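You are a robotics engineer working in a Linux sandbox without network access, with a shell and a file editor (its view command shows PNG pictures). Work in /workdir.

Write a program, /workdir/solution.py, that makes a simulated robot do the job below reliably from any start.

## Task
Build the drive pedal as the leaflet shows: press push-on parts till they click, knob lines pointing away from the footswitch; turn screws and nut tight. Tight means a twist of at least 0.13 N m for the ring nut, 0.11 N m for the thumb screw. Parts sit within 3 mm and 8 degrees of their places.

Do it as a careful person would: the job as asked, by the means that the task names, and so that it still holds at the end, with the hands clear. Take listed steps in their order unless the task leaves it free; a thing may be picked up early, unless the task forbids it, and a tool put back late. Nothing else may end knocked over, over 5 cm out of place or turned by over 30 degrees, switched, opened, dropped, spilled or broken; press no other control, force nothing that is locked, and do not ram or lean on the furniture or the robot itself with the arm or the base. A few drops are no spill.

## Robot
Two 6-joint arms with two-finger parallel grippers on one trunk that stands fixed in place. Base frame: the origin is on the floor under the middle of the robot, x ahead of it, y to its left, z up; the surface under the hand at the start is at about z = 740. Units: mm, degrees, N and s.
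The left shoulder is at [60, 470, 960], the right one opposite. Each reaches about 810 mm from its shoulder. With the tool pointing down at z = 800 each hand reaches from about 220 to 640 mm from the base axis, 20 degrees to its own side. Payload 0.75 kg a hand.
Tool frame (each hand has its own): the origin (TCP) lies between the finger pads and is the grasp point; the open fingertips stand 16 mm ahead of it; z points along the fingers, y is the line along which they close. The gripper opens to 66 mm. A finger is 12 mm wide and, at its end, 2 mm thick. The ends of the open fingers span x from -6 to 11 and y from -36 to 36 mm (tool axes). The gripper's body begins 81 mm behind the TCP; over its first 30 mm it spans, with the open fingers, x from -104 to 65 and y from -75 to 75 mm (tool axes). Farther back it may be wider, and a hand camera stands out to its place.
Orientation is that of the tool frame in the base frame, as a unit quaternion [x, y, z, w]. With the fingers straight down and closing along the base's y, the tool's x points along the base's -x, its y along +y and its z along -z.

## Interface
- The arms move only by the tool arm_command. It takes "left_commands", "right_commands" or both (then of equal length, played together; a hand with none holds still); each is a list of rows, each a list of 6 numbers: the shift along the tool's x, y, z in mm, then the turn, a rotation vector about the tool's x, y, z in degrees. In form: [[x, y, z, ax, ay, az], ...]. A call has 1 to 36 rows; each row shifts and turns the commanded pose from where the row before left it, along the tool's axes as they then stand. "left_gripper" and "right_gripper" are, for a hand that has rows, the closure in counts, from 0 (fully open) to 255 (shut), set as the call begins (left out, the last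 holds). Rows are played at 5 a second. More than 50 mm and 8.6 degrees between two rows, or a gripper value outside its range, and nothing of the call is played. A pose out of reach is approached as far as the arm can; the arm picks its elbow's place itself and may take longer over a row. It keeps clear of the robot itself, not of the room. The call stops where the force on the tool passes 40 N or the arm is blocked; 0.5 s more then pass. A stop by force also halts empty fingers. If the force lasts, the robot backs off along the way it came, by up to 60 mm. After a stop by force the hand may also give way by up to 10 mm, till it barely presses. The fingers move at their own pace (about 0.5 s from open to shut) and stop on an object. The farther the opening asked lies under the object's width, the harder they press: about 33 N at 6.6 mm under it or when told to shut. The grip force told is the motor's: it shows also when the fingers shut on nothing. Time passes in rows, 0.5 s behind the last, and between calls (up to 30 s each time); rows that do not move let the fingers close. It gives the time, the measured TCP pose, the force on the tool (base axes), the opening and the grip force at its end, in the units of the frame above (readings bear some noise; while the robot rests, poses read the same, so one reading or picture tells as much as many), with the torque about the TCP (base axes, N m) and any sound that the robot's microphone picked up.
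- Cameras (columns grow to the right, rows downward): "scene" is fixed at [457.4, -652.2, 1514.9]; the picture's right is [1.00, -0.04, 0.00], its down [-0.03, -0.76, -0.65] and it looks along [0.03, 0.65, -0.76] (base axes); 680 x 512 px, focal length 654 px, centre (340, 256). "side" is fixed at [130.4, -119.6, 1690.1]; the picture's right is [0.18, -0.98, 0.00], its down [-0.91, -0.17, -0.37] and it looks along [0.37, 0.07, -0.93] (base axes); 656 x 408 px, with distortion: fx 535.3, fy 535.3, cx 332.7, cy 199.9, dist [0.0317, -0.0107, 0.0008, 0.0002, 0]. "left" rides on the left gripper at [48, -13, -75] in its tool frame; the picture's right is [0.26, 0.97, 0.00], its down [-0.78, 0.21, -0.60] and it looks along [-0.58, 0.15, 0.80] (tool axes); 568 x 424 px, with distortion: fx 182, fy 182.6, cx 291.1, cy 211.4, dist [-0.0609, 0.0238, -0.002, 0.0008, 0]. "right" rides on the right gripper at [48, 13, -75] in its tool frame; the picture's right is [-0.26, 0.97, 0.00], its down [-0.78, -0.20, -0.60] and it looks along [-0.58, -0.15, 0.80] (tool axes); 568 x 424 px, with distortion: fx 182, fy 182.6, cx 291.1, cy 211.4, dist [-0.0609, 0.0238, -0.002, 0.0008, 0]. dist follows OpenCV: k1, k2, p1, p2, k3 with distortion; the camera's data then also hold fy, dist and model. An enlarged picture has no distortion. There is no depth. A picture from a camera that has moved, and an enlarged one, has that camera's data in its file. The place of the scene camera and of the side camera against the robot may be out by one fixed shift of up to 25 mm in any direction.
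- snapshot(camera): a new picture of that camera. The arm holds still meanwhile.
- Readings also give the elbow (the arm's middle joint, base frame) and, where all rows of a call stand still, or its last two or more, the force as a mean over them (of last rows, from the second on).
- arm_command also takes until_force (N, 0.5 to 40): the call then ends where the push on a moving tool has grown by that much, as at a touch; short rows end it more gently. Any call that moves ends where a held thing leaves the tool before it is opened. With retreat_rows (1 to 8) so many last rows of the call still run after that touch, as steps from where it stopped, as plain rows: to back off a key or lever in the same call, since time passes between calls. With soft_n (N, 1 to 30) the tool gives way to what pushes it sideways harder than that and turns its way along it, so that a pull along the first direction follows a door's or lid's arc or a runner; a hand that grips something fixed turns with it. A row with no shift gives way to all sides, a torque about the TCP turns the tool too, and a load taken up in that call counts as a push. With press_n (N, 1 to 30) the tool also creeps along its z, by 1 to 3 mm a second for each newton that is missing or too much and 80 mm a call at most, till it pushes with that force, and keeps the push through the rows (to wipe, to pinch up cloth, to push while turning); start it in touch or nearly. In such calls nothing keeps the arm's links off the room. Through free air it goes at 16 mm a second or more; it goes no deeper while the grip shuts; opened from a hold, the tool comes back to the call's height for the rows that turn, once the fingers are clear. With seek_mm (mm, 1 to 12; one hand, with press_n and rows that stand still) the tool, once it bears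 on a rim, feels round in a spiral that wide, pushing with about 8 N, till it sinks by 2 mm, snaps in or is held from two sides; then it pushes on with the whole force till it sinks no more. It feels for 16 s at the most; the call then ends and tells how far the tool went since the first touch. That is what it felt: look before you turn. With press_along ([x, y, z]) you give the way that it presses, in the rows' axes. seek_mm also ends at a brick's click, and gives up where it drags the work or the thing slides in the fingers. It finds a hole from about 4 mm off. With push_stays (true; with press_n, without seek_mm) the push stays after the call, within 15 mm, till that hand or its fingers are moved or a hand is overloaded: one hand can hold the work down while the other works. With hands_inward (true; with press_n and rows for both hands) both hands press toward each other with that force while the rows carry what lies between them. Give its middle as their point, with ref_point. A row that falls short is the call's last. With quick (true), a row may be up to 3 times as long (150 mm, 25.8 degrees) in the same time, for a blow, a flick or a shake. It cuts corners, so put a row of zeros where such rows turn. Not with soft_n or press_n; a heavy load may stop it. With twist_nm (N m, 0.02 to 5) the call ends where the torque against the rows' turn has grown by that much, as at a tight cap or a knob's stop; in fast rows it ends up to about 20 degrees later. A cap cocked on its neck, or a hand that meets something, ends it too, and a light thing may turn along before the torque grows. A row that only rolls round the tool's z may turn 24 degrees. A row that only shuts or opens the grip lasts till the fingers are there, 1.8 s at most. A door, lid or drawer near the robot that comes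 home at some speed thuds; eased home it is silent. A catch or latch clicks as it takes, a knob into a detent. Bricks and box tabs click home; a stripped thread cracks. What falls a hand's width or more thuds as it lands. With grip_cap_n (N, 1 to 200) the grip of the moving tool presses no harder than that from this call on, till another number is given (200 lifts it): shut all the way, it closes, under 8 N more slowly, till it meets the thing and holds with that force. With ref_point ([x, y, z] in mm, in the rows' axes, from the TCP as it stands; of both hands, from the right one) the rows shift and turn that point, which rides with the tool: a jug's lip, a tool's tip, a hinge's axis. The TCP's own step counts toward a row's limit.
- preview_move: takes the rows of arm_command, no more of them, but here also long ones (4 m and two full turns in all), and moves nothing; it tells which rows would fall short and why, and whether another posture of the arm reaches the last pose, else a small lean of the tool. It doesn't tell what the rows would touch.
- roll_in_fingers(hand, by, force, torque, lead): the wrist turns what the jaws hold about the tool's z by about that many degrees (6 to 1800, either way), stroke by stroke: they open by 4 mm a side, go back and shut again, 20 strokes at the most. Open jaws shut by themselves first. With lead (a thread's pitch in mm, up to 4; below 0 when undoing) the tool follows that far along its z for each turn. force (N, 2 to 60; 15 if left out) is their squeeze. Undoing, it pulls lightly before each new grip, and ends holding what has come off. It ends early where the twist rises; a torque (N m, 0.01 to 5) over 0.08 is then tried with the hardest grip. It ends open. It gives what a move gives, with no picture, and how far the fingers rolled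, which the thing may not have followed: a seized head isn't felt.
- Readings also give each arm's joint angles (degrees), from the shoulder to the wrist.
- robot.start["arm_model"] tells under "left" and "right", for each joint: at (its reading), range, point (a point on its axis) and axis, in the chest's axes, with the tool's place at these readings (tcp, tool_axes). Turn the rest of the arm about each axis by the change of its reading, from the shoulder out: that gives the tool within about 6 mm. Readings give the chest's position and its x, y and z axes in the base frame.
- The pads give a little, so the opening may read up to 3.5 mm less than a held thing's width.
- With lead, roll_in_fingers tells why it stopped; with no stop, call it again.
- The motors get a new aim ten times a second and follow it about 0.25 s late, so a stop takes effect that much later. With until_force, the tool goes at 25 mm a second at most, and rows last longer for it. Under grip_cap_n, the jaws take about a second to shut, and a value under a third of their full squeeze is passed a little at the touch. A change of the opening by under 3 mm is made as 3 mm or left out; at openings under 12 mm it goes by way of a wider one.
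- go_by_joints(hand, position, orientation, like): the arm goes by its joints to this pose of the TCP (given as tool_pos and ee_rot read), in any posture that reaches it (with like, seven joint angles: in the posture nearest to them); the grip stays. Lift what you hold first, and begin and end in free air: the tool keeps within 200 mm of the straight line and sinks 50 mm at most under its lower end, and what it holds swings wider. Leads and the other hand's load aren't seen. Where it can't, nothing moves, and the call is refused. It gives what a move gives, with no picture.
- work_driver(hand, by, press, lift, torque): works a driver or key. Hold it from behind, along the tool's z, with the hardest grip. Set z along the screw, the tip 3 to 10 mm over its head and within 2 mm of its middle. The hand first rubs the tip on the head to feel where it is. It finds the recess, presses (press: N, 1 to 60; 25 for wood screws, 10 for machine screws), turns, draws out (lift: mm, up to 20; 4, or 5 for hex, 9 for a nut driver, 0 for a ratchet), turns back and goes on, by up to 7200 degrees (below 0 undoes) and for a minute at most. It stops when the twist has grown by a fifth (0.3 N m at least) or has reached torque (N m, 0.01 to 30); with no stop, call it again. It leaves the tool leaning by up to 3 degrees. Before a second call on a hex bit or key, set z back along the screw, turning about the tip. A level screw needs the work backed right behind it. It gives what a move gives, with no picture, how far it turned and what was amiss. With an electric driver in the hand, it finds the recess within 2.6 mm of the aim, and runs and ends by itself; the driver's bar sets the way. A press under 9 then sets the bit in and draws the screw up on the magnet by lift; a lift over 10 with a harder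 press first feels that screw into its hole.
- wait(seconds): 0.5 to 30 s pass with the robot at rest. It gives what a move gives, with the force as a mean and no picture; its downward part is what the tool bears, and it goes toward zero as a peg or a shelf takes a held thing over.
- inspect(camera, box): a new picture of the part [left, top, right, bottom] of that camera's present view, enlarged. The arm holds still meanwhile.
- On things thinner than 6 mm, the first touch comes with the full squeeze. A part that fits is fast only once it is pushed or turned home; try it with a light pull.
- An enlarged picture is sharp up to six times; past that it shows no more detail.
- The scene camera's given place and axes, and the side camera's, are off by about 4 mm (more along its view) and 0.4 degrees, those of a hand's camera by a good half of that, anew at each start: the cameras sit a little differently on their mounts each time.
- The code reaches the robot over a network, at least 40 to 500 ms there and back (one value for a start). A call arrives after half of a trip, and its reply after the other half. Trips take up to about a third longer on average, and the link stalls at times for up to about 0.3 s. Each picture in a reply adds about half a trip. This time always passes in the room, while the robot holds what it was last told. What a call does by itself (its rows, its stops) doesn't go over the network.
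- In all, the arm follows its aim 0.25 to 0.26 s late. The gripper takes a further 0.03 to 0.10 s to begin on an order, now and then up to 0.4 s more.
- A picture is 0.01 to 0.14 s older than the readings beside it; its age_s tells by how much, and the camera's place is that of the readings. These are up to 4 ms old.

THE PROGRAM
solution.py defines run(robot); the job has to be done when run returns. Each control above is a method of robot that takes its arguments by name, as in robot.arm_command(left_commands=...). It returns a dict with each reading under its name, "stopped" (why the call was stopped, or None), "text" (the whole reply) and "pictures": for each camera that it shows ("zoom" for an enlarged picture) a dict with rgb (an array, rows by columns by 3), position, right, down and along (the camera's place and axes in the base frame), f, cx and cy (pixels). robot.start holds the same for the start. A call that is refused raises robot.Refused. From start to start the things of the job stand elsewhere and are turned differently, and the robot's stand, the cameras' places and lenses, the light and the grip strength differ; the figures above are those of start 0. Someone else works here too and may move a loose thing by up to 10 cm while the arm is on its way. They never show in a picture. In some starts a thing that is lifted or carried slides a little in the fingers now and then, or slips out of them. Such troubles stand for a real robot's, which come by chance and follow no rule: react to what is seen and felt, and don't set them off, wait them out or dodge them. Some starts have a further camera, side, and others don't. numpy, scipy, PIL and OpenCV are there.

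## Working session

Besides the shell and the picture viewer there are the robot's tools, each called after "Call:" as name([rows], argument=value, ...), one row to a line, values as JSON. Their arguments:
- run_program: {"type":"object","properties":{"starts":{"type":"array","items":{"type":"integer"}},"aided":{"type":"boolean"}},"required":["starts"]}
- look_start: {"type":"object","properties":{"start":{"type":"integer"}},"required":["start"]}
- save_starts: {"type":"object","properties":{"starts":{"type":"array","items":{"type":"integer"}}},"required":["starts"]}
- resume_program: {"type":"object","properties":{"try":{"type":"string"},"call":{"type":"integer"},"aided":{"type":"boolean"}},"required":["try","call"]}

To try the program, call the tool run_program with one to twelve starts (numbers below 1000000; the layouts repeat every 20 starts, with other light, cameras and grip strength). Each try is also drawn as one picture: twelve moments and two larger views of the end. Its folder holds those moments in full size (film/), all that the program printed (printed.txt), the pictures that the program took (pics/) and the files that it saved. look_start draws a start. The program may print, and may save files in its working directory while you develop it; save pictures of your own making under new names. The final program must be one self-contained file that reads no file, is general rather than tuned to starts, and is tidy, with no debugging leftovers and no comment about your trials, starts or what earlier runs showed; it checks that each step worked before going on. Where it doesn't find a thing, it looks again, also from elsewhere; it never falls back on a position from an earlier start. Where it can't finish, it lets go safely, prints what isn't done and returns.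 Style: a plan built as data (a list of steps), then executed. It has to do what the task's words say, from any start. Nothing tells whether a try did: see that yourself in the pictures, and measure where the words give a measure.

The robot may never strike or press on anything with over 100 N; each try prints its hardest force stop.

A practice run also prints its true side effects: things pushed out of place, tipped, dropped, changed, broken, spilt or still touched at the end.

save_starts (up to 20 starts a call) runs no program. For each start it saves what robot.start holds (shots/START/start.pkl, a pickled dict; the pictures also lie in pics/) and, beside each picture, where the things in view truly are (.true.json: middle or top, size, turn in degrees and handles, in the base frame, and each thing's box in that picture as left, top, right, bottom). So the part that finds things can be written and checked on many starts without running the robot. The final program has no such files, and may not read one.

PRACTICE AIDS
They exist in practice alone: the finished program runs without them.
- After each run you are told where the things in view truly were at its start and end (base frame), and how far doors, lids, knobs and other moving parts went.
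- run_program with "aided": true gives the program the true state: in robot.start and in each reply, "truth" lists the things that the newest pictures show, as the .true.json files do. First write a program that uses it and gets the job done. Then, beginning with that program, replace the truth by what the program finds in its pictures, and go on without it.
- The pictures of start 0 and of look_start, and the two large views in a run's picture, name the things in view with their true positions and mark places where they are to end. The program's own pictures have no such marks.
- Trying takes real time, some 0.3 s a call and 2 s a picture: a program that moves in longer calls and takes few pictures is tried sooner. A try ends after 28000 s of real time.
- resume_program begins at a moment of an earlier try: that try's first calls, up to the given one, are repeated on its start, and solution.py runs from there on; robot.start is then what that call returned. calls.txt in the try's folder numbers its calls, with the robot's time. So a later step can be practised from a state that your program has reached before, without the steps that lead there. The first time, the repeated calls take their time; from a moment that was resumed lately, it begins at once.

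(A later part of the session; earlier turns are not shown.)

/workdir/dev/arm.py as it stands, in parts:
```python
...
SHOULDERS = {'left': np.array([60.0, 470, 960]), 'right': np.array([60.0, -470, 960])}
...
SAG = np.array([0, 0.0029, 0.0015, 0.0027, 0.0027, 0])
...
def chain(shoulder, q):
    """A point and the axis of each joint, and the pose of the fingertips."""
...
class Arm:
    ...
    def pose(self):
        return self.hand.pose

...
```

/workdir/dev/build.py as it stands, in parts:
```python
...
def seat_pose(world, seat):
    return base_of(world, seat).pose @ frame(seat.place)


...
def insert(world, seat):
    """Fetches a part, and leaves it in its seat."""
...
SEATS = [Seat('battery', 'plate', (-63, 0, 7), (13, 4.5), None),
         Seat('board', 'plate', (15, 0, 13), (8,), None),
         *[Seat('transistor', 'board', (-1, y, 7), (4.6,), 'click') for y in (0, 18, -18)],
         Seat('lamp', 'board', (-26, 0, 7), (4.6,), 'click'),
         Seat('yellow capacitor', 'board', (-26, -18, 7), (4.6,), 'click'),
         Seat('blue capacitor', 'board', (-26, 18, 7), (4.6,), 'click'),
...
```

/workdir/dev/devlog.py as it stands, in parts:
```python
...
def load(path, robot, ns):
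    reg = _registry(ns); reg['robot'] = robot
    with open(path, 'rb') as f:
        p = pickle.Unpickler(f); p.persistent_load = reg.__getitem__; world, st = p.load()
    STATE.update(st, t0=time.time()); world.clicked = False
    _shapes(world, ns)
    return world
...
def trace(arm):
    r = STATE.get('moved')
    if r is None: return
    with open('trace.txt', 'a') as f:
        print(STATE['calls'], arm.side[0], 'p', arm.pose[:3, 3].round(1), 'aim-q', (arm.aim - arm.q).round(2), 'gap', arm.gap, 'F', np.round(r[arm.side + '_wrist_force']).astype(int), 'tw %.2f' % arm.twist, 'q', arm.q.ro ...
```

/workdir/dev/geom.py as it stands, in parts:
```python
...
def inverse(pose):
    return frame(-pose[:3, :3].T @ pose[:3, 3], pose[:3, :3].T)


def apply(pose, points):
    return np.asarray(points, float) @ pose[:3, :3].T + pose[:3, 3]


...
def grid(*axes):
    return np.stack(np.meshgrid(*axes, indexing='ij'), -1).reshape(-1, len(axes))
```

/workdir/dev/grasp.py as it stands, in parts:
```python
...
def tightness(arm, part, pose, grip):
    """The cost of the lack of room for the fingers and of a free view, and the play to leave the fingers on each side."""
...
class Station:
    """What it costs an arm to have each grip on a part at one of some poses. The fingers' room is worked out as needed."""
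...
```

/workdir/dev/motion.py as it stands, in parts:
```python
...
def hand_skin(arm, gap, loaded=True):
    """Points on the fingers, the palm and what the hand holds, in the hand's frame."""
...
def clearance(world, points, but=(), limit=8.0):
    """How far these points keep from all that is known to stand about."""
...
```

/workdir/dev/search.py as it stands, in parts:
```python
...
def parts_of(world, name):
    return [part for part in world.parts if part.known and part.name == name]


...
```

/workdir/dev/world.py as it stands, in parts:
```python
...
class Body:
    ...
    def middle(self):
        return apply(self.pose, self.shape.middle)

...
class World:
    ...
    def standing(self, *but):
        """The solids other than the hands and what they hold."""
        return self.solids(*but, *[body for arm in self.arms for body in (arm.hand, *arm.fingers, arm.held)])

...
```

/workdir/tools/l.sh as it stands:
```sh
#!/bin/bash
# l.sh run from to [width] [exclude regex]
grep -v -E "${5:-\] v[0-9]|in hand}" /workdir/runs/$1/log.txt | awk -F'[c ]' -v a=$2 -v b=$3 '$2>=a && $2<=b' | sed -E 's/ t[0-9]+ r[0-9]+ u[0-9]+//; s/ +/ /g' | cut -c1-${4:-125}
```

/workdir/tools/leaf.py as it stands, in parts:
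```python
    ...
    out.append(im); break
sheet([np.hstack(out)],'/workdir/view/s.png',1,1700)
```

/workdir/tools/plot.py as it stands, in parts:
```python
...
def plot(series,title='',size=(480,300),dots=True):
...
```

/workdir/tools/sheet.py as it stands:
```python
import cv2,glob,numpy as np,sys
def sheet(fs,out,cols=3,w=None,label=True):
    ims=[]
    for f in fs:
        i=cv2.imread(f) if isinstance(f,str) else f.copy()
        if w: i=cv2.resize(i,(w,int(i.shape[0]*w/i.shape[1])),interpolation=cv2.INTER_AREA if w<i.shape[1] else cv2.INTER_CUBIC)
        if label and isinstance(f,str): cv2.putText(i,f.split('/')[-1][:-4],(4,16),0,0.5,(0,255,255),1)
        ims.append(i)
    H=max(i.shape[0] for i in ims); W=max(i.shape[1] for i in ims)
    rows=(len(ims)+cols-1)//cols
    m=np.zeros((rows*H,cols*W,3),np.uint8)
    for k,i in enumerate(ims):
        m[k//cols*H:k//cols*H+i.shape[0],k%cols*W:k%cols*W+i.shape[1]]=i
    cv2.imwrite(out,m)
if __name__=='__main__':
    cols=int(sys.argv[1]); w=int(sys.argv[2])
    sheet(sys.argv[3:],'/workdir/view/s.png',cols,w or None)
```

```bash
cd /workdir && tools/l.sh 041_start45 375 600 135 '\] v[0-9]|in hand|lined up|  back' | awk '!/enter 6.5/ || (++n%2==0)' | cut -c1-128 | head -75
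```

```text
[c381] direct nut inf
[c381] by stopover 2.42
[c381] take nut right cost 2.42 z [ 0.17 0. -0.98] [ 0. 0.16 -0.99] [0.35 0. 2.53] [ 461.36 -311.83 761.09]
[c387] at grip [-0.43 0.25 0.27 -0.27 0.81 0.24]
[c388] gap 18.20 19
[c393] set down [-1.64 0.63 0.21 0.28 0.05 0.18]
[c399] direct nut 9.59
[c399] take nut left cost 9.59 z [ 0.77 0. -0.64] [-0.38 -0.66 -0.64] [2.05 0. 5.39] [348.38 7. 752.27]
[c405] at grip [-0.75 0.07 0.11 0.06 -0.05 -0.05]
[c406] gap 18.50 19
[c415] enter 17.80 16.25 [-1.11 -0.68 16.25 -0.05 0.02 0.12] F [-4 6 3] model [-23 31 14]
[c416] enter 17.80 14.64 [-1.63 -0.59 14.64 -0.05 0.01 -0.07] F [0 1 2] model [-24 35 13]
[c429] enter 6.50 8.65 [ 0.31 -0.69 8.65 -0.12 -0.12 0.13] F [-9 14 6] model [-24 33 15]
[c442] enter 6.50 8.98 [ 0.58 -1.78 8.98 -0.43 -0.02 0.11] F [-8 10 6] model [-14 22 11]
[c459] enter 6.50 8.94 [ 0.73 -1.68 8.94 -0.47 0.01 0.36] F [-2 4 6] model [-19 27 11]
[c473] enter 6.50 8.55 [ 1.28 -1.52 8.55 -0.48 -0.25 -0.24] F [0 0 5] model [-11 22 8]
[c486] enter 6.50 8.22 [ 1.23 -1.53 8.22 -0.33 -0.11 0.03] F [-1 4 4] model [ 2 -2 6]
[c502] enter 6.50 8.69 [ 0.97 -1.32 8.69 -0.35 -0.31 0.1 ] F [0 0 4] model [-12 17 11]
[c509] enter 6.50 8.19 [ 1.27 -1.41 8.19 -0.39 0.12 0.08] F [ 0 -1 5] model [ 2 -1 8]
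[c519] enter 6.50 8.66 [ 0.18 -0.58 8.66 -0.35 0.02 -0.17] F [-1 1 5] model [-21 38 10]
[c529] sink 3 8.53 [ 0.24 -2.33 8.53 -0.49 -0.02 -0.1 ] F [ 4 -2 8] model [-7 10 13]
[c530] down (2.143081504475052, 8.493121893131502, 0.44727135070975155)
[c538] confirm nut 0.24 5.34 3.76 False
[c538] strokes right [ 0. -0. -1.] -168.00 -328.00
[c544] at grip [ 0.46 0.4 -0.09 -0.18 0.12 0.06]
[c545] stroke 0 twist -0.08 lag6 0.35 gap 19.00 [-1.62 -0.24 0.04 -0.33 0.31 0.21] F [ 4 3 -3] model [19 17 -5]
[c547] seen [0.19 5.34 0.82] [{'centre': [418.0, -165.0, 802.0], 'yaw': 91.0, 'tilt': 0, 'foot_top_z': [798.0, 806.0]}]
[c549] stroke 1 twist -0.04 lag6 0.43 gap 18.60 [-0.18 -0.02 0.88 0.18 -0.1 0.02] F [ 8 8 -1] model [10 9 -5]
[c552] stroke 2 twist -0.09 lag6 0.79 gap 18.50 [0.34 0.36 0.33 0.15 0.04 0.25] F [8 8 1] model [16 14 -5]
[c553] wait twist -0.06 lag6 0.79
[c554] wait twist -0.05 lag6 0.79
[c557] stroke 3 twist -0.01 lag6 0.52 gap 19.00 [-1. -0.53 -0.25 0.02 0.13 0.06] F [ 7 8 -2] model [10 9 -5]
[c560] stroke 4 twist -0.07 lag6 0.61 gap 18.50 [-0.9 0.04 0.24 0.01 0.15 0.18] F [ 7 8 -1] model [12 10 -5]
[c562] seen [0.22 5.08 0.71] [{'centre': [418.0, -165.0, 800.0], 'yaw': 179.0, 'tilt': 0, 'foot_top_z': [796.0, 804.0]}]
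[c563] stroke 5 twist -0.04 lag6 0.17 gap 19.00 [-2.24 -1.05 0.43 -0.27 0.26 -0.12] F [ 2 2 -4] model [ 5 5 -4]
[c566] stroke 6 twist -0.04 lag6 0.18 gap 18.80 [-2.22 -1.03 0.61 -0.1 0.19 -0.18] F [-1 -1 -6] model [ 0 1 -3]
[c570] stroke 7 twist -0.05 lag6 0.44 gap 18.50 [-1.47 -0.61 0.16 0.06 0.05 0.03] F [ 2 3 -5] model [-1 -1 -4]
[c572] stroke 8 twist 0.01 lag6 0.17 gap 19.00 [-2.62 -1.04 1.36 0.01 0.39 -0.4 ] F [-4 -2 -5] model [-4 -3 -2]
[c574] seen [0.21 4.93 0.88] [{'centre': [417.0, -165.0, 799.0], 'yaw': -92.0, 'tilt': 0, 'foot_top_z': [795.0, 803.0]}]
[c577] stroke 9 twist -0.00 lag6 0.32 gap 18.50 [-3.07 -0.98 0.27 -0.06 0.46 -0.2 ] F [-4 -2 -5] model [-3 -2 -3]
[c579] stroke 10 twist -0.05 lag6 0.20 gap 19.00 [-4.18 -1.39 0.11 -0.08 0.25 -0.09] F [-2 1 -4] model [-12 -10 -3]
[c582] stroke 11 twist -0.04 lag6 0.30 gap 18.60 [-3.39 -0.97 0.93 -0.03 0.27 -0.08] F [ 2 4 -4] model [-9 -8 -2]
[c586] stroke 12 twist -0.06 lag6 0.46 gap 18.60 [-2.44 -1.16 1.29 0.13 0.09 0.04] F [ 2 3 -5] model [-13 -12 -1]
[c588] seen [0.2 4.73 0.95] [{'centre': [417.0, -165.0, 797.0], 'yaw': -4.0, 'tilt': 0, 'foot_top_z': [793.0, 801.0]}]
[c589] stroke 13 twist -0.22 lag6 1.06 gap 18.30 [-4.74 -1.57 1.42 -0.01 0.27 0.77] F [-7 -6 -4] model [-22 -19 0]
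[c590] wait twist -0.17 lag6 0.90
[c591] wait twist -0.12 lag6 0.77
[c593] ! arm_command stopped in row 15 (right hand): the held thing left the tool; the commanded pose is now the measured one No
[c593] new keys {'stopped in row 15 (right hand)': 'the held thing left the tool; the commanded pose is now the measured one'}
[c593] TROUBLE the arm was stopped (stopped in row 15 (right hand): the held thing left the tool; the commanded pose is now the 
```

```bash
cd /workdir && tools/l.sh 041_start42 359 440 150 'in hand|lined up|at grip|gap ' | head -50
```

```text
[c360] v120 r nut:0.92/2.8 chi 1
[c362] v121 r mat:0.86/0.5 chi 1
[c362] v122 r mat:0.86/0.5 nut:0.82/0.1 chi 0
[c364] v123 r nut:0.75/0.8 chi 1
[c364] direct nut inf
[c364] by stopover 1.97
[c364] take nut right cost 1.97 z [ 0. 0. -1.] [-0. 0.01 -1. ] [0. 0. 1.2] [ 462.58 -329.68 761.22]
[c367] v124 r nut:0.76/0.8 chi 3
[c372] v125 r nut:0.73/1.0 chi 2
[c374] v126 r nut:0.64/0.8 chi 0
[c375] set down [ 1.91 0.81 1.34 0.06 -0.16 -0.13]
[c379] v127 r mat:0.98/0.1 nut:0.77/0.9 chi 2
[c381] v128 r mat:0.99/0.1 nut:0.74/1.0 chi 20
[c381] direct nut inf
[c381] by stopover 2.12
[c381] take nut right cost 2.12 z [ 0.17 0. -0.98] [ 0.1 0.05 -0.99] [0.35 0. 2.53] [350.42 2.08 753.94]
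[c384] v129 r mat:0.60/1.0 nut:0.76/1.1 chi 14
[c390] v130 r mat:0.64/0.6 nut:0.74/0.7 chi 3
[c392] v131 r mat:0.60/0.6 nut:0.71/0.7 chi 7
[c393] set down [ 0.05 -0.08 1.05 -0.12 -0.03 -0.11]
[c397] v132 r mat:0.52/0.1 nut:0.72/0.8 chi 2
[c399] v133 r mat:1.00/0.1 nut:0.73/0.7 chi 5
[c399] direct nut inf
[c399] by stopover 2.14
[c399] take nut right cost 2.14 z [ 0.17 0. -0.98] [ 0.11 0.1 -0.99] [0.35 0. 2.53] [348.99 0.42 753.67]
[c401] v134 r mat:0.60/1.0 nut:0.77/1.5 chi 22
[c407] v135 r mat:0.70/0.6 nut:0.72/1.5 chi 5
[c409] v136 r mat:0.65/0.4 nut:0.70/1.0 chi 2
[c410] set down [ 0.07 -0.44 0.95 -0.22 0.04 0.17]
[c414] v137 r mat:0.50/0.1 nut:0.74/0.7 chi 3
[c416] v138 r mat:0.91/0.1 nut:0.72/1.2 chi 26
[c416] direct nut inf
[c416] by stopover 1.97
[c416] take nut right cost 1.97 z [ 0. 0. -1.] [ 0.05 0.02 -1. ] [0. 0. 1.2] [349.17 0.4 753.81]
[c419] v139 r nut:0.65/1.2 chi 3
[c426] v140 r nut:0.64/1.0 chi 1
[c428] v141 r nut:0.64/0.9 chi 1
[c429] set down [ 0.91 0.4 1.55 0.13 -0.02 -0.13]
[c431] TROUBLE the nut cannot be turned the right way
[c437] v142 r nut:0.72/0.8 chi 0
[c439] v143 r mat:0.97/0.2 nut:0.75/1.0 chi 5
[c439] direct nut inf
[c439] by stopover 2.12
[c439] take nut left cost 2.12 z [ 0. 0. -1.] [ 0.01 -0.03 -1. ] [0. 0. 1.2] [349.35 0.73 753.72]
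```

```bash
cd /workdir && cat > /tmp/t3.py <<'EOF'
import sys,os,time; sys.path.insert(0,'/workdir/dev'); os.chdir('/tmp')
import build as M, devlog
from build import *
w=devlog.load('/workdir/runs/041_start42/s11.state',None,vars(M))
s=SEATS[12]; p=parts_of(w,'nut')[0]; arm=w.arms[1]
e=Station(arm,p,[seat_pose(w,s)]); st=Station(arm,p,[p.pose])
print(np.isfinite(e.costs).sum(), np.isfinite(st.costs).sum(), p.pose.round(2))
own=np.array([g.cost for g in e.options]); tot=own+e.costs.min(1)+st.costs.min(1)
for g in np.argsort(tot)[:4]:
    k=e.costs[g].argmin(); gr=e.options[g]
    print(tot[g], tightness(arm,p,e.poses[k],gr), tightness(arm,p,st.poses[st.costs[g].argmin()],gr))
    pts=apply(e.poses[k]@gr.pose,hand_skin(arm,gr.width,False))
    print([(b.name,round(b.shape.clearance(apply(inverse(b.pose),pts),8.),2)) for b in w.standing(p) if b.shape.clearance(apply(inverse(b.pose),pts),8.)<7.9])
print([(q.name,q.middle.round()) for q in w.parts if q.known])
EOF
python3 /tmp/t3.py; tools/l.sh 041_start47 366 450 150 '\] v[0-9]|in hand|lined up|at grip|gap ' | head -20;  tools/l.sh 041_start43 374 450 150 '\] v[0-9]|in hand|lined up|at grip|gap ' | head -20
```

```text
3309 3296 [[   1.      0.01    0.09  460.97]
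 [   0.      0.99   -0.15 -328.88]
 [  -0.09    0.15    0.98  755.06]
 [   0.      0.      0.      1.  ]]
0.08086110128258603 (2.6608117333441554, 3.5) (0.0, 3.5)
[('shell', 3.19), ('board', 3.48), ('washer', 0.63)]
0.08086110128258603 (2.6866320624502804, 3.5) (0.0, 3.5)
[('shell', 3.17), ('board', 3.48), ('washer', 0.61)]
0.08679036750181413 (1.7999999999999998, 3.5) (0.0, 3.5)
[('shell', 3.98), ('board', 3.5), ('washer', 1.41)]
0.08679036750181413 (1.7999999999999998, 3.5) (0.0, 3.5)
[('shell', 3.98), ('board', 3.5), ('washer', 1.41)]
[('shell', array([ 448., -185.,  774.])), ('board', array([ 463., -186.,  787.])), ('battery', array([364.,  73., 757.])), ('knob', array([ 430., -431.,  757.])), ('screw', array([ 498., -452.,  757.])), ('screw', array([ 688., -270.,  744.])), ('nut', array([ 461., -329.,  759.])), ('knob', array([ 417., -283.,  757.])), ('cap', array([ 346., -437.,  760.])), ('washer', array([ 413., -186.,  792.])), ('lamp', array([ 498., -411.,  755.])), ('knob', array([ 359., -319.,  757.])), ('blue capacitor', array([ 659., -253.,  746.])), ('transistor', array([ 662., -330.,  744.])), ('yellow capacitor', array([ 532., -408.,  769.])), ('transistor', array([ 383., -371.,  754.])), ('transistor', array([ 458., -300.,  755.]))]
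[c371] direct screw inf
[c371] by stopover 26.55
[c371] take screw right cost 26.55 z [0.98 0. 0.17] [-0.14 0.01 -0.99] [3.25 0. 7.57] [ 496.63 -311.07 757.32]
[c386] set down [-0.56 -0.03 -0.46 -0.03 0.01 -0.05]
[c392] direct screw inf
[c392] by stopover 26.42
[c392] take screw left cost 26.42 z [1. 0. 0.] [ 0. 0.01 -1. ] [3.3 0. 7. ] [347.05 3.59 757.41]
[c405] set down [-0.39 -0.08 1.23 0.21 0.19 0.17]
[c411] direct screw inf
[c411] by stopover 26.42
[c411] take screw left cost 26.42 z [1. 0. 0.] [-0. 0. -1.] [3.3 0. 7. ] [347.76 3.83 757.46]
[c424] set down [ 0.02 1.42 0.77 0.26 0.11 -0.04]
[c430] direct screw inf
[c430] by stopover 26.42
[c430] take screw left cost 26.42 z [1. 0. 0.] [-0. -0. -1.] [3.3 0. 7. ] [347.26 4.18 757.14]
[c443] set down [-0.15 0.36 0.3 -0.14 -0.13 -0.01]
[c445] TROUBLE the screw cannot be turned the right way
[c377] direct screw inf
[c377] by stopover 27.46
[c377] take screw right cost 27.46 z [ 0. 1. -0.] [-0. -0.01 -1. ] [0. 3. 2.] [ 378.11 -354.7 756.8 ]
[c390] set down [ 0.87 0.23 0.22 0.12 -0.24 0.12]
[c396] direct screw inf
[c396] by stopover 26.01
[c396] take screw right cost 26.01 z [1. 0. 0.] [-0.01 0. -1. ] [3.3 0. 7. ] [ 561.15 -269.46 748.16]
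[c409] set down [ 1.78 0.2 0.51 -0.02 -0.31 -0.1 ]
[c415] direct screw inf
[c415] by stopover 25.96
[c415] take screw right cost 25.96 z [1. 0. 0.] [-0.01 0.01 -1. ] [3.3 0. 7. ] [ 558.6 -271.46 747.85]
[c428] set down [-0.34 -0.52 -0.37 -0.18 0.17 -0.1 ]
[c434] direct screw inf
[c434] by stopover 25.96
[c434] take screw right cost 25.96 z [1. 0. 0.] [-0.01 0.02 -1. ] [3.3 0. 7. ] [ 558.72 -270.35 748.49]
[c444] set down [-0.49 0. 1.96 0.07 0.06 -0.12]
[c446] TROUBLE the screw cannot be turned the right way
```

```bash
cd /workdir && sed -n 1,164p dev/shape.py | awk '/def clearance/,/def hides/' ; grep -n "    def " dev/shape.py
```

```text
    def clearance(self, points, limit):
        """How far the nearest of the points is from the solids, up to the limit."""
        points = points[((points > self.low - limit) & (points < self.high + limit)).all(1)]
        nearest = limit
        if len(points) and len(self.blocks):
            gaps = np.maximum(self.blocks[:, :3] - points[:, None], points[:, None] - self.blocks[:, 3:])
            nearest = min(nearest, gaps.max(2).min())
        if len(points) and len(self.rods):
            aside = np.hypot(points[:, :1] - self.rods[:, 0], points[:, 1:2] - self.rods[:, 1]) - self.rods[:, 2]
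            above = np.maximum(self.rods[:, 3] - points[:, 2:], points[:, 2:] - self.rods[:, 4])
            nearest = min(nearest, np.maximum(aside, above).min())
        for planes in self.hulls if len(points) else ():
            nearest = min(nearest, (points @ planes[:, :3].T + planes[:, 3]).max(1).min())
        return nearest
12:    def __init__(self, spacing=2.0):
21:    def include(self, corners):
26:    def edge(self, points, tangents):
32:    def line(self, a, b):
38:    def circle(self, x, y, z, radius):
44:    def core(self, x, y, radius, low, high):
49:    def rod(self, x, y, radius, low, high, bevel=0.0, foot=True, top=True):
64:    def box(self, x0, x1, y0, y1, low, high):
69:    def block(self, x0, x1, y0, y1, low, high, corner=0.0, foot=True):
78:    def hull(self, corners):
83:    def outline(self, eye):
97:    def sketch(self, viewpoint, count=72):
105:    def skin(self, spacing, grow=0.0):
117:    def top_at(self, x, y):
123:    def hides(self, points, eye, grow=-0.15):
151:    def clearance(self, points, limit):
```

```bash
cd /workdir && tools/l.sh 041_start42 594 730 140 '\] v[0-9]|in hand|at grip|gap ' | cut -c1-125 | head -48; tools/l.sh 041_start50 680 730 140 '\] v[0-9]|in hand|at grip|gap |lined' | cut -c1-110 | tail -9
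```

```text
[c594] SAVED s12 call 594
[c598] direct cap 3.49
[c598] take cap right cost 3.49 z [ 0.77 0. -0.64] [-0.01 0.67 -0.74] [2.53 0. 2.88] [ 349.4 -436.36 760. ]
[c612] TROUBLE the fingers met something
[c619] direct cap 3.10
[c619] take cap right cost 3.10 z [ 0.77 0. -0.64] [-0. 0.59 -0.81] [2.53 0. 2.88] [ 339.09 -435.68 759.65]
[c636] lined up [ 0.93 -0.6 0.52 -0.58 -0.1 0.21]
[c641] lined up [ 0.26 -0.17 0.42 -0.35 -0.01 0.1 ]
[c642] enter 7.80 8.89 [ 1.69 0.36 8.89 -0.06 -0.43 0.27] F [-1 -2 7] model [-7 -3 13]
[c643] enter 7.80 4.76 [ 1.22 0.3 4.76 -0.22 -0.34 0.25] F [-1 -1 4] model [ 0 0 10]
[c644] sink 3 3.39 [ 1.45 0.3 3.39 0.04 -0.28 0.26] F [-11 -6 13] model [-5 -2 15]
[c645] sink 3 3.30 [ 1.66 0.42 3.3 0.08 -0.26 0.22] F [-12 -8 15] model [-4 -2 16]
[c646] push 4 [ 1.64 0.55 3.32 0.11 -0.21 0.16] F [ 2 -3 14] model [-1 -1 15]
[c647] push 7 [ 1.91 0.57 2.58 0.14 -0.32 -0.06] F [-1 -4 18] model [-5 -2 16]
[c648] push 10 [ 2.06 0.56 2.26 0.21 -0.44 0.02] F [-6 -5 18] model [-4 -2 19]
[c649] push 13 [ 2.79 0.32 0.31 -0.07 -0.69 -0.03] F [-10 -6 20] model [ 0 0 19]
[c650] push 16 [ 4.37 -0.57 -7.2 -0.54 -1.71 -0.27] F [-2 -4 16] model [-13 -5 19]
[c651] down (4.173397546598847, -6.8474297083689635, 1.6120992238694214)
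[c658] confirm cap 1.01 2.41 2.22 False
[c666] push 4 [-0.84 -0.92 3.07 -0.57 0.25 -0.17] F [ 5 3 14] model [11 9 16]
[c667] push 7 [-0.8 -0.85 3.01 -0.31 -0.07 -0.2 ] F [ 1 1 17] model [ 3 3 20]
[c668] push 10 [-0.82 -0.92 3.03 -0.25 -0.12 -0.21] F [ 3 3 19] model [ 2 2 22]
[c669] push 13 [-0.92 -1.1 2.94 -0.15 -0.18 -0.14] F [ 3 3 19] model [ 0 1 23]
[c670] push 16 [-1.22 -1.39 2.8 -0.07 -0.19 -0.12] F [ 5 4 21] model [-5 -4 27]
[c671] ! arm_command None snap
[c671] new keys {'heard': 'snap'}
[c671] push 19 [-1.36 -2.12 1.92 -0.07 -0.05 -0.09] F [ 4 4 27] model [-7 -6 31]
[c678] confirm cap 0.75 1.65 0.31 True
[c678] truth [{'centre': [414.0, -185.0, 810.0], 'yaw': 43.0, 'tilt': 0, 'foot_top_z': [804.0, 815.0]}] est [ 414.87 -184.12 
[c678] SAVED s13 call 678
[c680] line 356.73
[c682] line 361.40
[c682] direct knob 0.00
[c682] take knob right cost 0.00 z [ 0. 0. -1.] [ 0. -0. -1.] [0. 0. 7.] [ 360.83 -318.83 760.01]
[c684] line 358.70
[c690] line 358.39
[c692] line 359.28
[c698] line 360.00
[c698] lined up [ 0.91 -1.08 -0.06 0.44 0.12 0.02]
[c704] line 359.85
[c704] lined up [ 0.62 -0.87 -0.08 1.05 0.44 -0.4 ]
[c710] line 360.20
[c710] lined up [ 0.8 0.06 -0.07 0.39 -0.27 0.15]
[c711] enter 11.80 10.93 [ 0.56 -0.86 10.93 0.32 -0.13 -0.05] F [-8 -4 4] model [-18 -12 11]
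[c712] enter 11.80 10.84 [ 0.68 -0.85 10.84 0.31 -0.12 -0.05] F [-6 -4 6] model [-15 -10 13]
[c720] line 359.99
[c720] lined up [ 0.38 -0.25 0.54 0.62 0.56 -0.18]
[c721] enter 11.80 11.52 [ 1.32 -1.91 11.52 0.3 0.4 -0.08] F [-1 0 3] model [ 1 -1 11]
[c688] sink 3 2.82 [ 0.27 0.16 2.82 0. -0.33 0.05] F [ 3 1 14] model [-10 -8 16]
[c689] push 4 [ 0.27 0.16 2.82 0. -0.33 0.05] F [ 0 1 13] model [-10 -8 16]
[c690] push 7 [ 0.13 0.11 2.83 0.06 -0.25 0.06] F [ 3 4 14] model [-8 -7 17]
[c691] push 10 [-0.06 0.11 2.71 0.1 -0.27 0.02] F [ 0 1 14] model [-8 -7 19]
[c692] push 13 [ 0.05 0.13 2.72 0.17 -0.34 0.01] F [ 5 6 18] model [-9 -7 21]
[c693] push 16 [-0.57 -0.14 2.62 0.18 -0.23 0.03] F [ 3 1 20] model [-12 -10 25]
[c694] ! arm_command None snap
[c694] new keys {'heard': 'snap'}
[c694] push 19 [-0.69 -0.29 0.9 0.22 -0.41 0.13] F [ 4 2 19] model [-18 -15 27]
```

```bash
cd /workdir && awk '$1>=691 && $1<=723' runs/041_start42/trace.txt | sed -E 's/ +/ /g; s/gap.*F/F/; s/tw [-0-9.]+//' | cut -c1-150; ls runs/041_start42/v*.jpg | tail -4
```

```text
691 r p [ 491.7 -187.4 825.6] aim-q [-0.44 -1.51 -0.12 0.37 -0.2 -0.83] F [-3 -1 1]  q [32.5 40.1 71.5 0.7 68.7 31.8]
693 r p [ 490.8 -185.5 812.6] aim-q [-0.52 -1.71 0.01 0.02 -0.14 -0.51] F [6 4 0]  q [32.6 41.2 72.2 1.1 66.9 30.7]
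694 r p [ 489.9 -186.8 812.7] aim-q [-0.47 -1.67 -0.11 0.07 -0.32 -0.53] F [-6 -2 -2]  q [32.4 41.2 72.1 1.5 67.3 30.4]
695 r p [ 491. -186.4 812.6] aim-q [-0.49 -1.57 -0.25 0.15 0.08 -0.7 ] F [ 1 0 -2]  q [32.3 41.1 72.3 1.9 66.8 30.2]
696 r p [ 490.9 -186.1 812.8] aim-q [-0.5 -1.62 -0.18 0.08 0.04 -0.76] F [ 0 0 -2]  q [32.7 41.1 72.3 0.8 66.8 31.1]
697 r p [ 490.6 -186.6 812.5] aim-q [-0.47 -1.63 -0.17 0.16 -0.06 -0.45] F [ 2 2 -1]  q [32.5 41.1 72.4 1.1 66.8 30.7]
699 r p [ 490.2 -186.1 812.6] aim-q [-0.56 -1.63 -0.19 0.22 -0.02 -0.79] F [ 2 1 -1]  q [32.8 41.1 72.3 0.7 67. 31.2]
700 r p [ 489.8 -186.7 812.9] aim-q [-0.48 -1.61 -0.16 0.16 -0.24 -0.73] F [-5 -2 -1]  q [32.6 41.1 72.3 1. 67.2 31.1]
701 r p [ 490.4 -186.4 812. ] aim-q [-0.48 -1.66 -0.24 0.13 0.05 -0.56] F [-4 -2 -2]  q [32.5 41.1 72.5 1.4 66.8 30.5]
702 r p [ 492.3 -185.2 814.9] aim-q [-0.62 -1.63 0.3 0.48 -0.22 -0.77] F [7 4 1]  q [32.5 41.1 71.9 1.4 67.1 30.5]
703 r p [ 490.2 -186.5 812.5] aim-q [-0.49 -1.58 -0.21 0.2 0.01 -0.79] F [ 2 1 -2]  q [32.3 41. 72.5 1.8 66.8 30.5]
705 r p [ 490. -186.6 813.5] aim-q [-0.53 -1.51 -0.24 0.32 -0.1 -1. ] F [ 2 1 -1]  q [32.8 41. 72.3 0.5 67.2 31.4]
706 r p [ 489.8 -186.9 811.7] aim-q [-0.47 -1.62 -0.36 0.29 0.06 -0.67] F [-4 -3 -2]  q [32.7 41. 72.6 0.8 66.7 30.8]
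707 r p [ 490.8 -186.2 814.2] aim-q [-0.49 -1.59 0.06 0.32 -0.32 -0.82] F [2 2 0]  q [32.6 41. 72.2 1.1 67.2 30.8]
708 r p [ 490.4 -186.1 812.6] aim-q [-0.51 -1.57 -0.22 0.28 0.09 -0.53] F [ 1 2 -2]  q [32.5 41. 72.5 1.5 66.6 30.2]
709 r p [ 490.3 -185.5 812.6] aim-q [-0.53 -1.61 -0.16 0.21 0.08 -0.71] F [ 1 1 -1]  q [32.8 41. 72.5 0.7 66.6 31.1]
711 r p [ 490.1 -186.3 810.4] aim-q [-0.41 -0.07 -0.05 0.05 0.08 -0.61] F [-8 -4 4]  q [32.7 41.2 72.6 0.7 66.5 31.2]
712 r p [ 490.2 -186.3 810.3] aim-q [-0.4 0.06 0.17 0.05 -0.07 -0.61] F [-6 -4 6]  q [32.7 41.2 72.6 0.7 66.5 31.2]
713 r p [ 490.3 -186.6 810.4] aim-q [-0.58 -1.61 -0.15 0.28 -0.13 -0.73] F [ 2 2 -1]  q [32.7 41.2 72.6 0.7 66.6 31.1]
714 r p [ 491.1 -187.1 812.7] aim-q [-0.51 -1.6 -0.13 0.28 -0.03 -0.74] F [ 2 2 -1]  q [32.6 41. 72.4 0.7 66.8 31. ]
715 r p [ 491.6 -185.5 812.9] aim-q [-0.39 -1.85 0.31 0.06 -0.17 -0.57] F [6 4 0]  q [32.7 41.4 71.7 0.7 67.4 31.2]
716 r p [ 490.5 -186. 812.9] aim-q [-0.46 -1.67 -0.06 0.24 0.06 -0.5 ] F [ 2 1 -2]  q [32.6 41.4 71.7 1. 67.7 30.9]
717 r p [ 490.6 -186.2 813.1] aim-q [-0.53 -1.65 -0.07 0.48 0.08 -0.77] F [ 1 2 -1]  q [32.6 41.4 71.7 1. 67.7 30.9]
718 r p [ 489.4 -185.9 813.3] aim-q [-0.5 -1.66 -0.05 0.2 -0.15 -0.78] F [ 2 0 -1]  q [32.6 41.4 71.7 1.4 68. 30.9]
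719 r p [ 489.9 -185.6 813.4] aim-q [-0.55 -1.64 0.01 0.31 -0.12 -0.77] F [-4 -3 -2]  q [32.6 41.4 71.7 1.4 67.8 30.9]
721 r p [ 490.8 -187.2 811. ] aim-q [-0.1 -0.54 0.6 -0.28 -0.68 -0.2 ] F [-1 0 3]  q [32.5 41.6 71.8 1. 67.5 30.9]
722 r p [ 491.2 -187.4 810. ] aim-q [-0.21 -0.4 0.64 0.13 -0.51 -0.46] F [2 1 8]  q [32.6 41.6 71.9 0.6 67.2 31.2]
723 r p [ 491.3 -187.5 810.1] aim-q [-0.54 -1.66 -0.06 0.23 -0.07 -0.7 ] F [ 2 1 -1]  q [32.6 41.6 71.9 0.6 67.2 31.1]
runs/041_start42/v0204.jpg
runs/041_start42/v0205.jpg
runs/041_start42/v0206.jpg
runs/041_start42/v0207.jpg
```

```bash
cd /workdir && cat > tools/drift.py <<'EOF'
import sys,re,numpy as np
sys.path.insert(0,'/workdir/dev')
import matplotlib; matplotlib.use('Agg'); import matplotlib.pyplot as plt
from arm import *
fig,ax=plt.subplots(6,len(sys.argv)-1,figsize=(14,9),squeeze=False)
for c,run in enumerate(sys.argv[1:]):
    rows=[]
    for l in open(f'runs/{run}/trace.txt'):
        if l.split()[1]!='r': continue
        g=[np.array(x.split(),float) for x in re.findall(r'\[([^\]]*)\]',l)]
        q=g[3]; p,axs,T=chain(SHOULDERS['right'],q)
        load=-SAG*(axs*np.cross(p[5]+95*axs[5]-p,-EZ)).sum(1)
        rows.append(np.r_[int(l.split()[0]),g[1]-load])
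    r=np.array(rows)
    for j in range(6): ax[j,c].plot(r[:,0],r[:,1+j],'.',ms=3); ax[j,c].set_ylim(-1.5,1.5); ax[j,c].grid()
    ax[0,c].set_title(run)
plt.tight_layout(); plt.savefig('view/s.png',dpi=80)
EOF
python3 tools/drift.py 041_start42 041_start44 041_start49
```

```text
Traceback (most recent call last):
  File "/workdir/tools/drift.py", line 3, in <module>
    import matplotlib; matplotlib.use('Agg'); import matplotlib.pyplot as plt
    ^^^^^^^^^^^^^^^^^
ModuleNotFoundError: No module named 'matplotlib'
```

View /workdir/view/s.png

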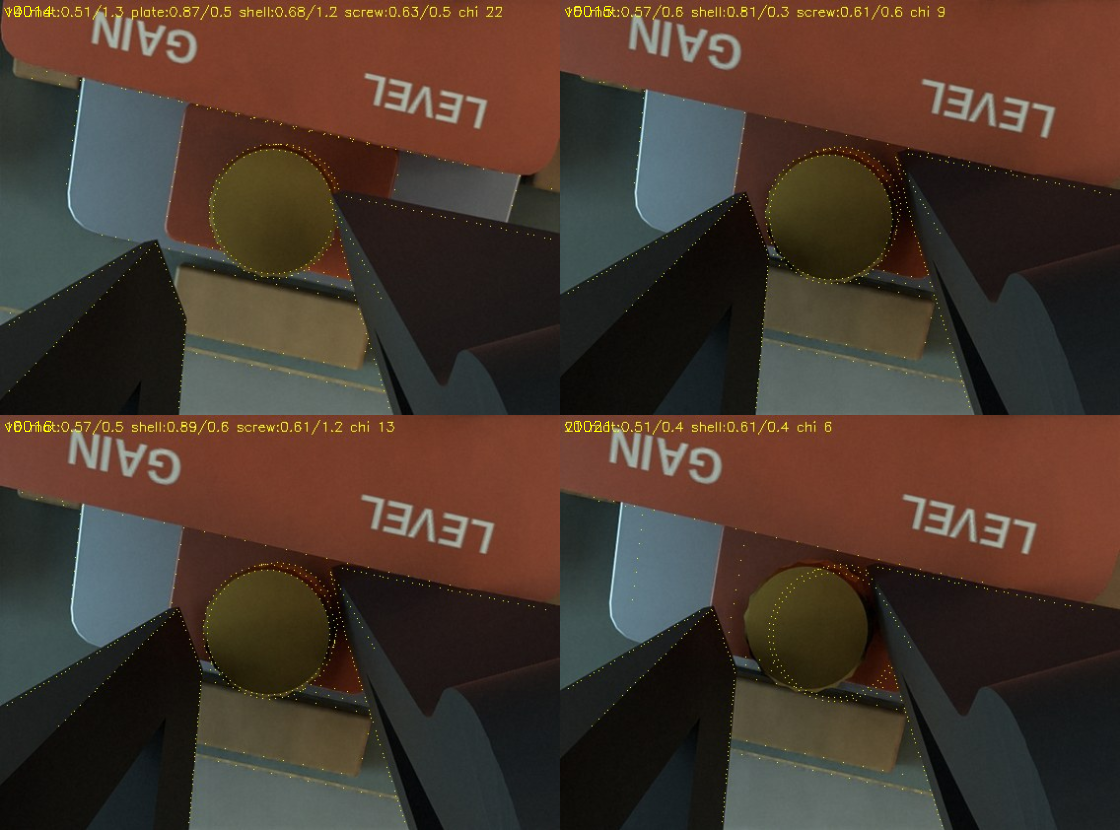

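```bash
cd /workdir && cat > tools/drift.py <<'EOF'
import sys,re,numpy as np
sys.path.insert(0,'/workdir/dev')
from arm import *
for c,run in enumerate(sys.argv[1:]):
    rows=[]
    for l in open(f'runs/{run}/trace.txt'):
        if l.split()[1]!='r': continue
        g=[np.array(x.split(),float) for x in re.findall(r'\[([^\]]*)\]',l)]
        q=g[3]; p,axs,T=chain(SHOULDERS['right'],q)
        load=-SAG*(axs*np.cross(p[5]+95*axs[5]-p,-EZ)).sum(1)
        rows.append(np.r_[int(l.split()[0]),g[1]-load])
    r=np.array(rows); print(run)
    for part in np.array_split(r,9):
        m=np.median(part[:,1:],0); print(int(part[0,0]), m.round(2), (1.48*np.median(abs(part[:,1:]-m),0)).round(2))
EOF
python3 tools/drift.py 041_start42 041_start44
```

```text
041_start42
6 [-0.08  0.01  0.03  0.04 -0.06 -0.02] [0.1  0.15 0.24 0.15 0.22 0.18]
135 [-0.13 -0.13  0.48  0.09 -0.16 -0.16] [0.09 0.13 0.31 0.15 0.17 0.24]
209 [-0.1  -0.17  0.29  0.05 -0.06 -0.06] [0.07 0.12 0.18 0.12 0.21 0.16]
282 [-0.24  0.    0.15  0.14  0.06 -0.26] [0.1  0.1  0.17 0.14 0.26 0.22]
357 [-0.22 -0.15  0.55  0.24 -0.23 -0.36] [0.09 0.11 0.19 0.14 0.21 0.16]
433 [-0.22 -0.31  0.72  0.31 -0.2  -0.44] [0.09 0.23 0.3  0.13 0.34 0.16]
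523 [-0.26 -0.49  1.01  0.39 -0.41 -0.56] [0.04 0.13 0.27 0.14 0.22 0.12]
594 [-0.46  0.27 -0.22 -0.33  0.33 -0.46] [0.07 0.38 0.47 0.55 0.39 0.66]
661 [-0.5  -0.13  0.31  0.26 -0.12 -0.75] [0.05 0.08 0.2  0.16 0.22 0.22]
041_start44
6 [ 0.02 -0.14  0.12 -0.03  0.09  0.03] [0.1  0.25 0.36 0.13 0.25 0.19]
116 [ 0.12 -0.12  0.26  0.06  0.11  0.02] [0.13 0.23 0.35 0.15 0.31 0.16]
164 [ 0.25  0.08 -0.04 -0.12  0.15  0.29] [0.06 0.19 0.19 0.16 0.27 0.18]
221 [ 0.21 -0.04 -0.   -0.15 -0.02  0.44] [0.04 0.2  0.22 0.12 0.22 0.16]
274 [ 0.25  0.21 -0.26 -0.02  0.09  0.36] [0.06 0.28 0.3  0.2  0.24 0.34]
332 [ 0.29  0.55 -0.38  0.09  0.3   0.41] [0.1  0.15 0.19 0.3  0.17 0.58]
379 [ 0.23  0.6  -0.24 -0.44  0.02  0.8 ] [0.12 0.22 0.24 0.49 0.23 0.36]
427 [ 0.04  0.57 -0.12 -0.73 -0.12  0.77] [0.15 0.38 0.14 0.36 0.21 0.41]
480 [ 0.1   0.73 -0.3  -0.13  0.26  0.5 ] [0.06 0.35 0.27 0.53 0.3  0.4 ]
```

```bash
cd /workdir && for s in 46 49 53; do echo "== $s"; grep -E "enter 6.50" runs/041_start$s/log.txt | awk 'NR%4==0{printf "%s ", $7}'; echo;  grep -E "take nut|confirm nut|down \(" runs/041_start$s/log.txt | tail -5 | sed -E 's/ t[0-9]+ r[0-9]+ u[0-9]+//; s/ +/ /g'| cut -c1-100; grep -E "\] stroke |  back" runs/041_start$s/log.txt | sed -E 's/ +/ /g; s/\[ /[/; s/.*stroke ([0-9]+) twist ([-0-9.]+) lag6 [-0-9.]+ gap ([0-9.]+) \[([-0-9.]+) ([-0-9.]+) ([-0-9.]+).*/\1:\2 g\3 (\4 \5 \6)/; s/.*back \[([-0-9.]+) ([-0-9.]+) ([-0-9.]+).*/b(\1 \2 \3);/' | tr '\n' ' '; echo; done
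```

```text
== 46
8.30 5.77 5.75 8.19 
[c390] down (0.9684443164085087, 0.6069564875117521, 0.20796567756422632)
[c397] take nut right cost 2.16 z [ 0. 0. -1.] [ 0.01 -0.02 -1. ] [0. 0. 1.2] [ 464.93 -279.32 761.5
[c417] take nut left cost 5.93 z [ 0.64 0. -0.77] [ 0.62 -0.02 -0.79] [0. 0. 4.5] [351.59 -3.03 752.
[c554] down (1.1484498693102312, 5.79424873332573, 0.3865051871514455)
[c557] confirm nut 0.18 5.26 0.04 False
0:-0.02 g18.70 (-1.32 -0.06 -0.59) b(1.65 1. 1.52); 1:-0.03 g18.20 (-0.51 0.24 -0.27) b(-0.26 1.35 0.39); 2:-0.06 g18.70 (-1.1 0.32 0.48) b(-0.83 0.24 0.03); 3:-0.07 g18.20 (-0.43 1.05 0.61) b(-0. 0.73 0.74); 4:-0.04 g18.70 (-0.76 1.03 1.33) b(-0.72 1.06 0.8); 5:-0.11 g18.20 (-1.03 0.92 0.08) b(0.29 1.5 1.93); 6:-0.00 g18.70 (-0.6 0.75 0.85) b(-1.11 0.92 -0.21); 7:0.02 g18.20 (-1.41 0.78 1.23) b(-0.99 1.91 -0.78); 8:-0.02 g18.20 (0. 0.11 0.93) b(-0.23 1.52 2.56); 9:-0.05 g18.70 (-2.9 0.05 -0.01) b(-0.85 1.95 0.65); 10:-0.03 g18.20 (-2.46 1.75 0.06) b(-1.26 2.49 -0.54); 11:-0.11 g18.70 (-1.37 1.31 0.52) b(0.84 1.11 -0.55); 12:-0.01 g18.70 (-0.8 0.84 1.56) 
== 49
5.71 6.02 8.10 8.00 
[c421] down (0.816757999270975, -0.11572728716794245, 0.3943402531969977)
[c428] take nut right cost 1.98 z [ 0. 0. -1.] [-0.01 -0. -1. ] [0. 0. 1.2] [ 465.95 -309.92 761.43]
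[c445] take nut left cost 9.24 z [ 0.77 0. -0.64] [-0.2 -0.74 -0.64] [1.29 0. 6.03] [347.27 -61.09 7
[c607] down (0.6907962732937681, 8.074997867197112, 0.29620156150418775)
[c610] confirm nut 0.84 5.84 0.16 False
0:-0.09 g18.70 (0.03 0.55 -0.46) b(1.39 -0.24 -0.44); 1:-0.07 g18.90 (0.43 0.31 -0.34) b(-0.45 0.43 -1.1); 2:-0.09 g18.70 (-0. 0.32 -0.88) b(-0.36 0.04 -1.93); 3:-0.08 g18.50 (0.53 0.68 -1.08) b(-0.78 -0.42 -2.93); 4:-0.07 g18.90 (0.18 0.6 -0.95) b(1.2 2.47 -1.08); 5:-0.03 g18.50 (0.73 1.02 -0.55) b(0.02 0.11 -1.04); 6:-0.04 g18.90 (0.74 1.33 -1.05) b(-0.59 1.68 -0.93); 7:-0.07 g18.50 (0.4 0.46 -0.96) b(-0.43 0.35 -0.85); 8:-0.02 g18.90 (0.41 0.77 -0.99) b(0.26 2.36 0.27); 9:-0.06 g18.50 (1.2 2.67 0.04) b(-1.46 1.15 -0.85); 10:-0.06 g18.90 (0.61 2.3 -0.2) b(-1.04 0.31 -1.); 11:-0.09 g18.70 (0.49 2.2 -0.5) b(-1.39 0.63 -1.04); 12:-0.06 g18.70 (0.42 2.17 -0.7) b(0.43 1.34 0.27); 
== 53
8.49 8.75 8.64 8.76 
[c397] take nut left cost 9.08 z [ 0.77 0. -0.64] [-0.18 -0.73 -0.66] [0. 0. 4.5] [350.02 -77.93 753
[c555] down (1.693241109262237, 8.534344278651588, 0.21064024458977768)
[c558] confirm nut 0.55 5.69 0.10 False
[c621] confirm nut 0.31 0.29 2.74 False
[c642] confirm nut 0.29 -0.42 1.25 False
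0:-0.01 g18.60 (-0.73 0.14 0.1) b(-1.07 0.77 -1.47); 1:-0.10 g19.00 (-0.57 0.23 0.25) b(-0.13 0.22 -0.75); 2:-0.03 g18.60 (-0.59 -0.61 -0.39) b(-0.85 -0.25 0.35); 3:0.02 g19.00 (-0.38 -0.49 0.47) b(-0.37 -0.45 0.14); 4:-0.00 g18.60 (-0.63 -0.39 0.39) b(-0.53 0.39 0.03); 5:-0.07 g18.60 (-0.79 0.52 0.85) b(-0.74 -0.6 0.41); 6:-0.05 g19.00 (-1.21 1.11 0.75) b(-0.98 -1.1 0.08); 7:-0.06 g18.60 (-1.21 0.78 -0.15) b(-0.71 -0.72 0.81); 8:-0.07 g19.00 (-1.49 0.61 -0.53) b(0.12 2.24 1.37); 9:-0.06 g18.20 (-3.07 3.59 -1.09) b(-1.53 -0.72 0.45); 10:-0.08 g19.00 (-2.1 2.72 0.29) b(-0.52 -0.48 1.38); 11:-0.03 g18.60 (-1.85 2.55 1.25) b(-0.59 -0.29 2.8); 12:-0.07 g18.60 (-1.67 2.33 1.67) b(0.56 1.19 3.5); 13:-0.14 g18.20 (-1.7 3.75 1.83) b(-0.97 -0.1 1.84); 0:-0.19 g19.00 (0.29 -0.32 -1.53) b(-1.01 0.29 -2.24); 1:-0.18 g19.00 (-1.31 0.3 -1.32) b(-0.87 -0.19 -1.34); 2:-0.24 g19.00 (-0.94 0.32 -1.53) 
```

```bash
cd /workdir && grep -B1 -E "  seen" runs/041_start45/log.txt | grep -o "v[0-9]* r.*" ; grep -E "^\[c(59[4-9]|60[0-2]) " runs/041_start45/log.txt | sed -E 's/ t[0-9]+ r[0-9]+ u[0-9]+//' | cut -c1-120
```

```text
v161 r shell:0.86/0.5 board:0.67/1.0 nut:0.64/0.7 chi 12
v162 r shell:0.86/0.8 board:0.51/0.3 nut:0.63/1.6 chi 42
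v163 r shell:0.54/0.9 nut:0.65/3.2 chi 10
v164 r shell:0.73/0.7 nut:0.60/4.6 chi 16
[c600] v165 r shell:0.64/1.3 nut:0.89/5.6 chi 20
[c602] v166 r shell:0.69/1.0 nut:0.73/3.4 chi 30
[c602] confirm nut 2.45 0.15 0.87 False
[c602] TROUBLE the nut is not in its place
```

```bash
cd /workdir && for x in "45 589 594" "49 655 660" "53 606 611"; do set -- $x; awk -v a=$2 -v b=$3 '$1>=a && $1<=b' runs/041_start$1/trace.txt | sed -E 's/ +/ /g' | cut -c1-150; echo; done; python3 tools/sheet.py 3 500 runs/041_start45/v016{1,3,4,5}.jpg runs/041_start42/v020{5,7}.jpg
```

```text
589 r p [ 409.9 -170.1 797.4] aim-q [-0.35 -0.35 -2.61 -0.14 0.83 1.06] gap 18.3 F [-7 -6 -4] tw -0.22 q [41.9 33.7 89.7 -2.1 54.8 7.8]
592 r p [ 413.8 -168.1 796.2] aim-q [-0.06 -0.64 -1.65 -0.02 0.91 0.16] gap 24.4 F [ 5 4 -2] tw -0.03 q [ 42.1 33.3 90.7 -2.2 53.9 -151.4]
593 r p [ 410.3 -163.7 800.7] aim-q [-1.21 0.08 -2.74 -0.44 1.57 57.87] gap 16.4 F [-1 0 -2] tw -0.04 q [ 42.7 33.3 89.7 -1.8 54.2 -49. ]
594 l p [325.4 435.7 901.8] aim-q [ 0.23 0.43 -1.09 0.04 -0.1 0.31] gap 65.9 F [-1 -1 0] tw -0.04 q [ -6.1 -9.1 128.8 -1.1 61.1 -7.3]

655 r p [ 413. -166.4 795.3] aim-q [-0.39 -2.52 -1.12 -0.08 2.28 -0.2 ] gap 18.7 F [12 9 -4] tw -0.06 q [ 40.3 33. 91.7 -2.4 56.7 134.8]
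656 r p [ 411.6 -168.3 796.1] aim-q [-0.37 -1.5 -1.52 -0.04 1.73 -0.55] gap 24.6 F [-4 -2 0] tw -0.02 q [ 40.7 33.8 90.1 -2.5 58.1 -24.7]
658 r p [ 411.3 -168.5 796.9] aim-q [-0.44 -1.53 -1.37 0.09 1.77 -0.71] gap 24.6 F [-1 -2 0] tw 0.02 q [ 40.8 33.8 90.1 -2.8 58.3 -24.4]
659 r p [ 409.6 -159. 800.2] aim-q [-1.08 -2.03 -0.82 -0.77 2.34 5.96] gap 16.1 F [4 4 1] tw -0.02 q [ 40.9 32.4 91.7 -1.7 56.4 128.6]
660 l p [328.3 436. 898. ] aim-q [ 0.22 -1.03 -0.21 -0.15 0.49 0.14] gap 66.0 F [-2 -1 0] tw 0.01 q [ -8.4 -8.5 129. 0.5 56.4 -6.2]

606 r p [ 410.9 -172.2 797.8] aim-q [-0.92 -0.4 -1.5 0.37 0.78 -0.18] gap 18.2 F [ 6 6 -1] tw -0.14 q [ 41. 32.4 92. -1.5 53.6 101.5]
607 r p [ 411.6 -176.1 798.2] aim-q [-0.58 -0.13 -1.62 0.59 0.62 -1.04] gap 24.3 F [4 4 0] tw -0.03 q [ 41.4 32.4 91.9 -1.8 53.7 -57.6]
608 r p [ 411.4 -176.4 796.4] aim-q [-0.61 -0.41 -1.42 0.63 0.31 -1.21] gap 24.3 F [ 6 4 -1] tw 0.04 q [ 41.5 32.4 92.3 -2. 53.1 -57.4]
609 r p [ 410.9 -177. 794.9] aim-q [-0.61 -0.39 -1.81 0.69 0.71 -1.29] gap 24.3 F [6 4 0] tw 0.00 q [ 41.6 32.4 92.7 -2.2 52.6 -57.1]
610 r p [ 401.6 -174.3 797. ] aim-q [-1.53 -0.2 -1.96 -0.04 -0.01 63.92] gap 14.4 F [-1 -1 -2] tw 0.01 q [41.6 32.3 92.3 -1.1 54.4 37.4]
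611 l p [328.4 434.1 899.3] aim-q [-0.08 -1.08 0.29 -0.09 -0.07 0.06] gap 65.7 F [ 1 -1 0] tw -0.00 q [ -6.3 -8.4 128.7 -1.5 60.2 -5.2]
```

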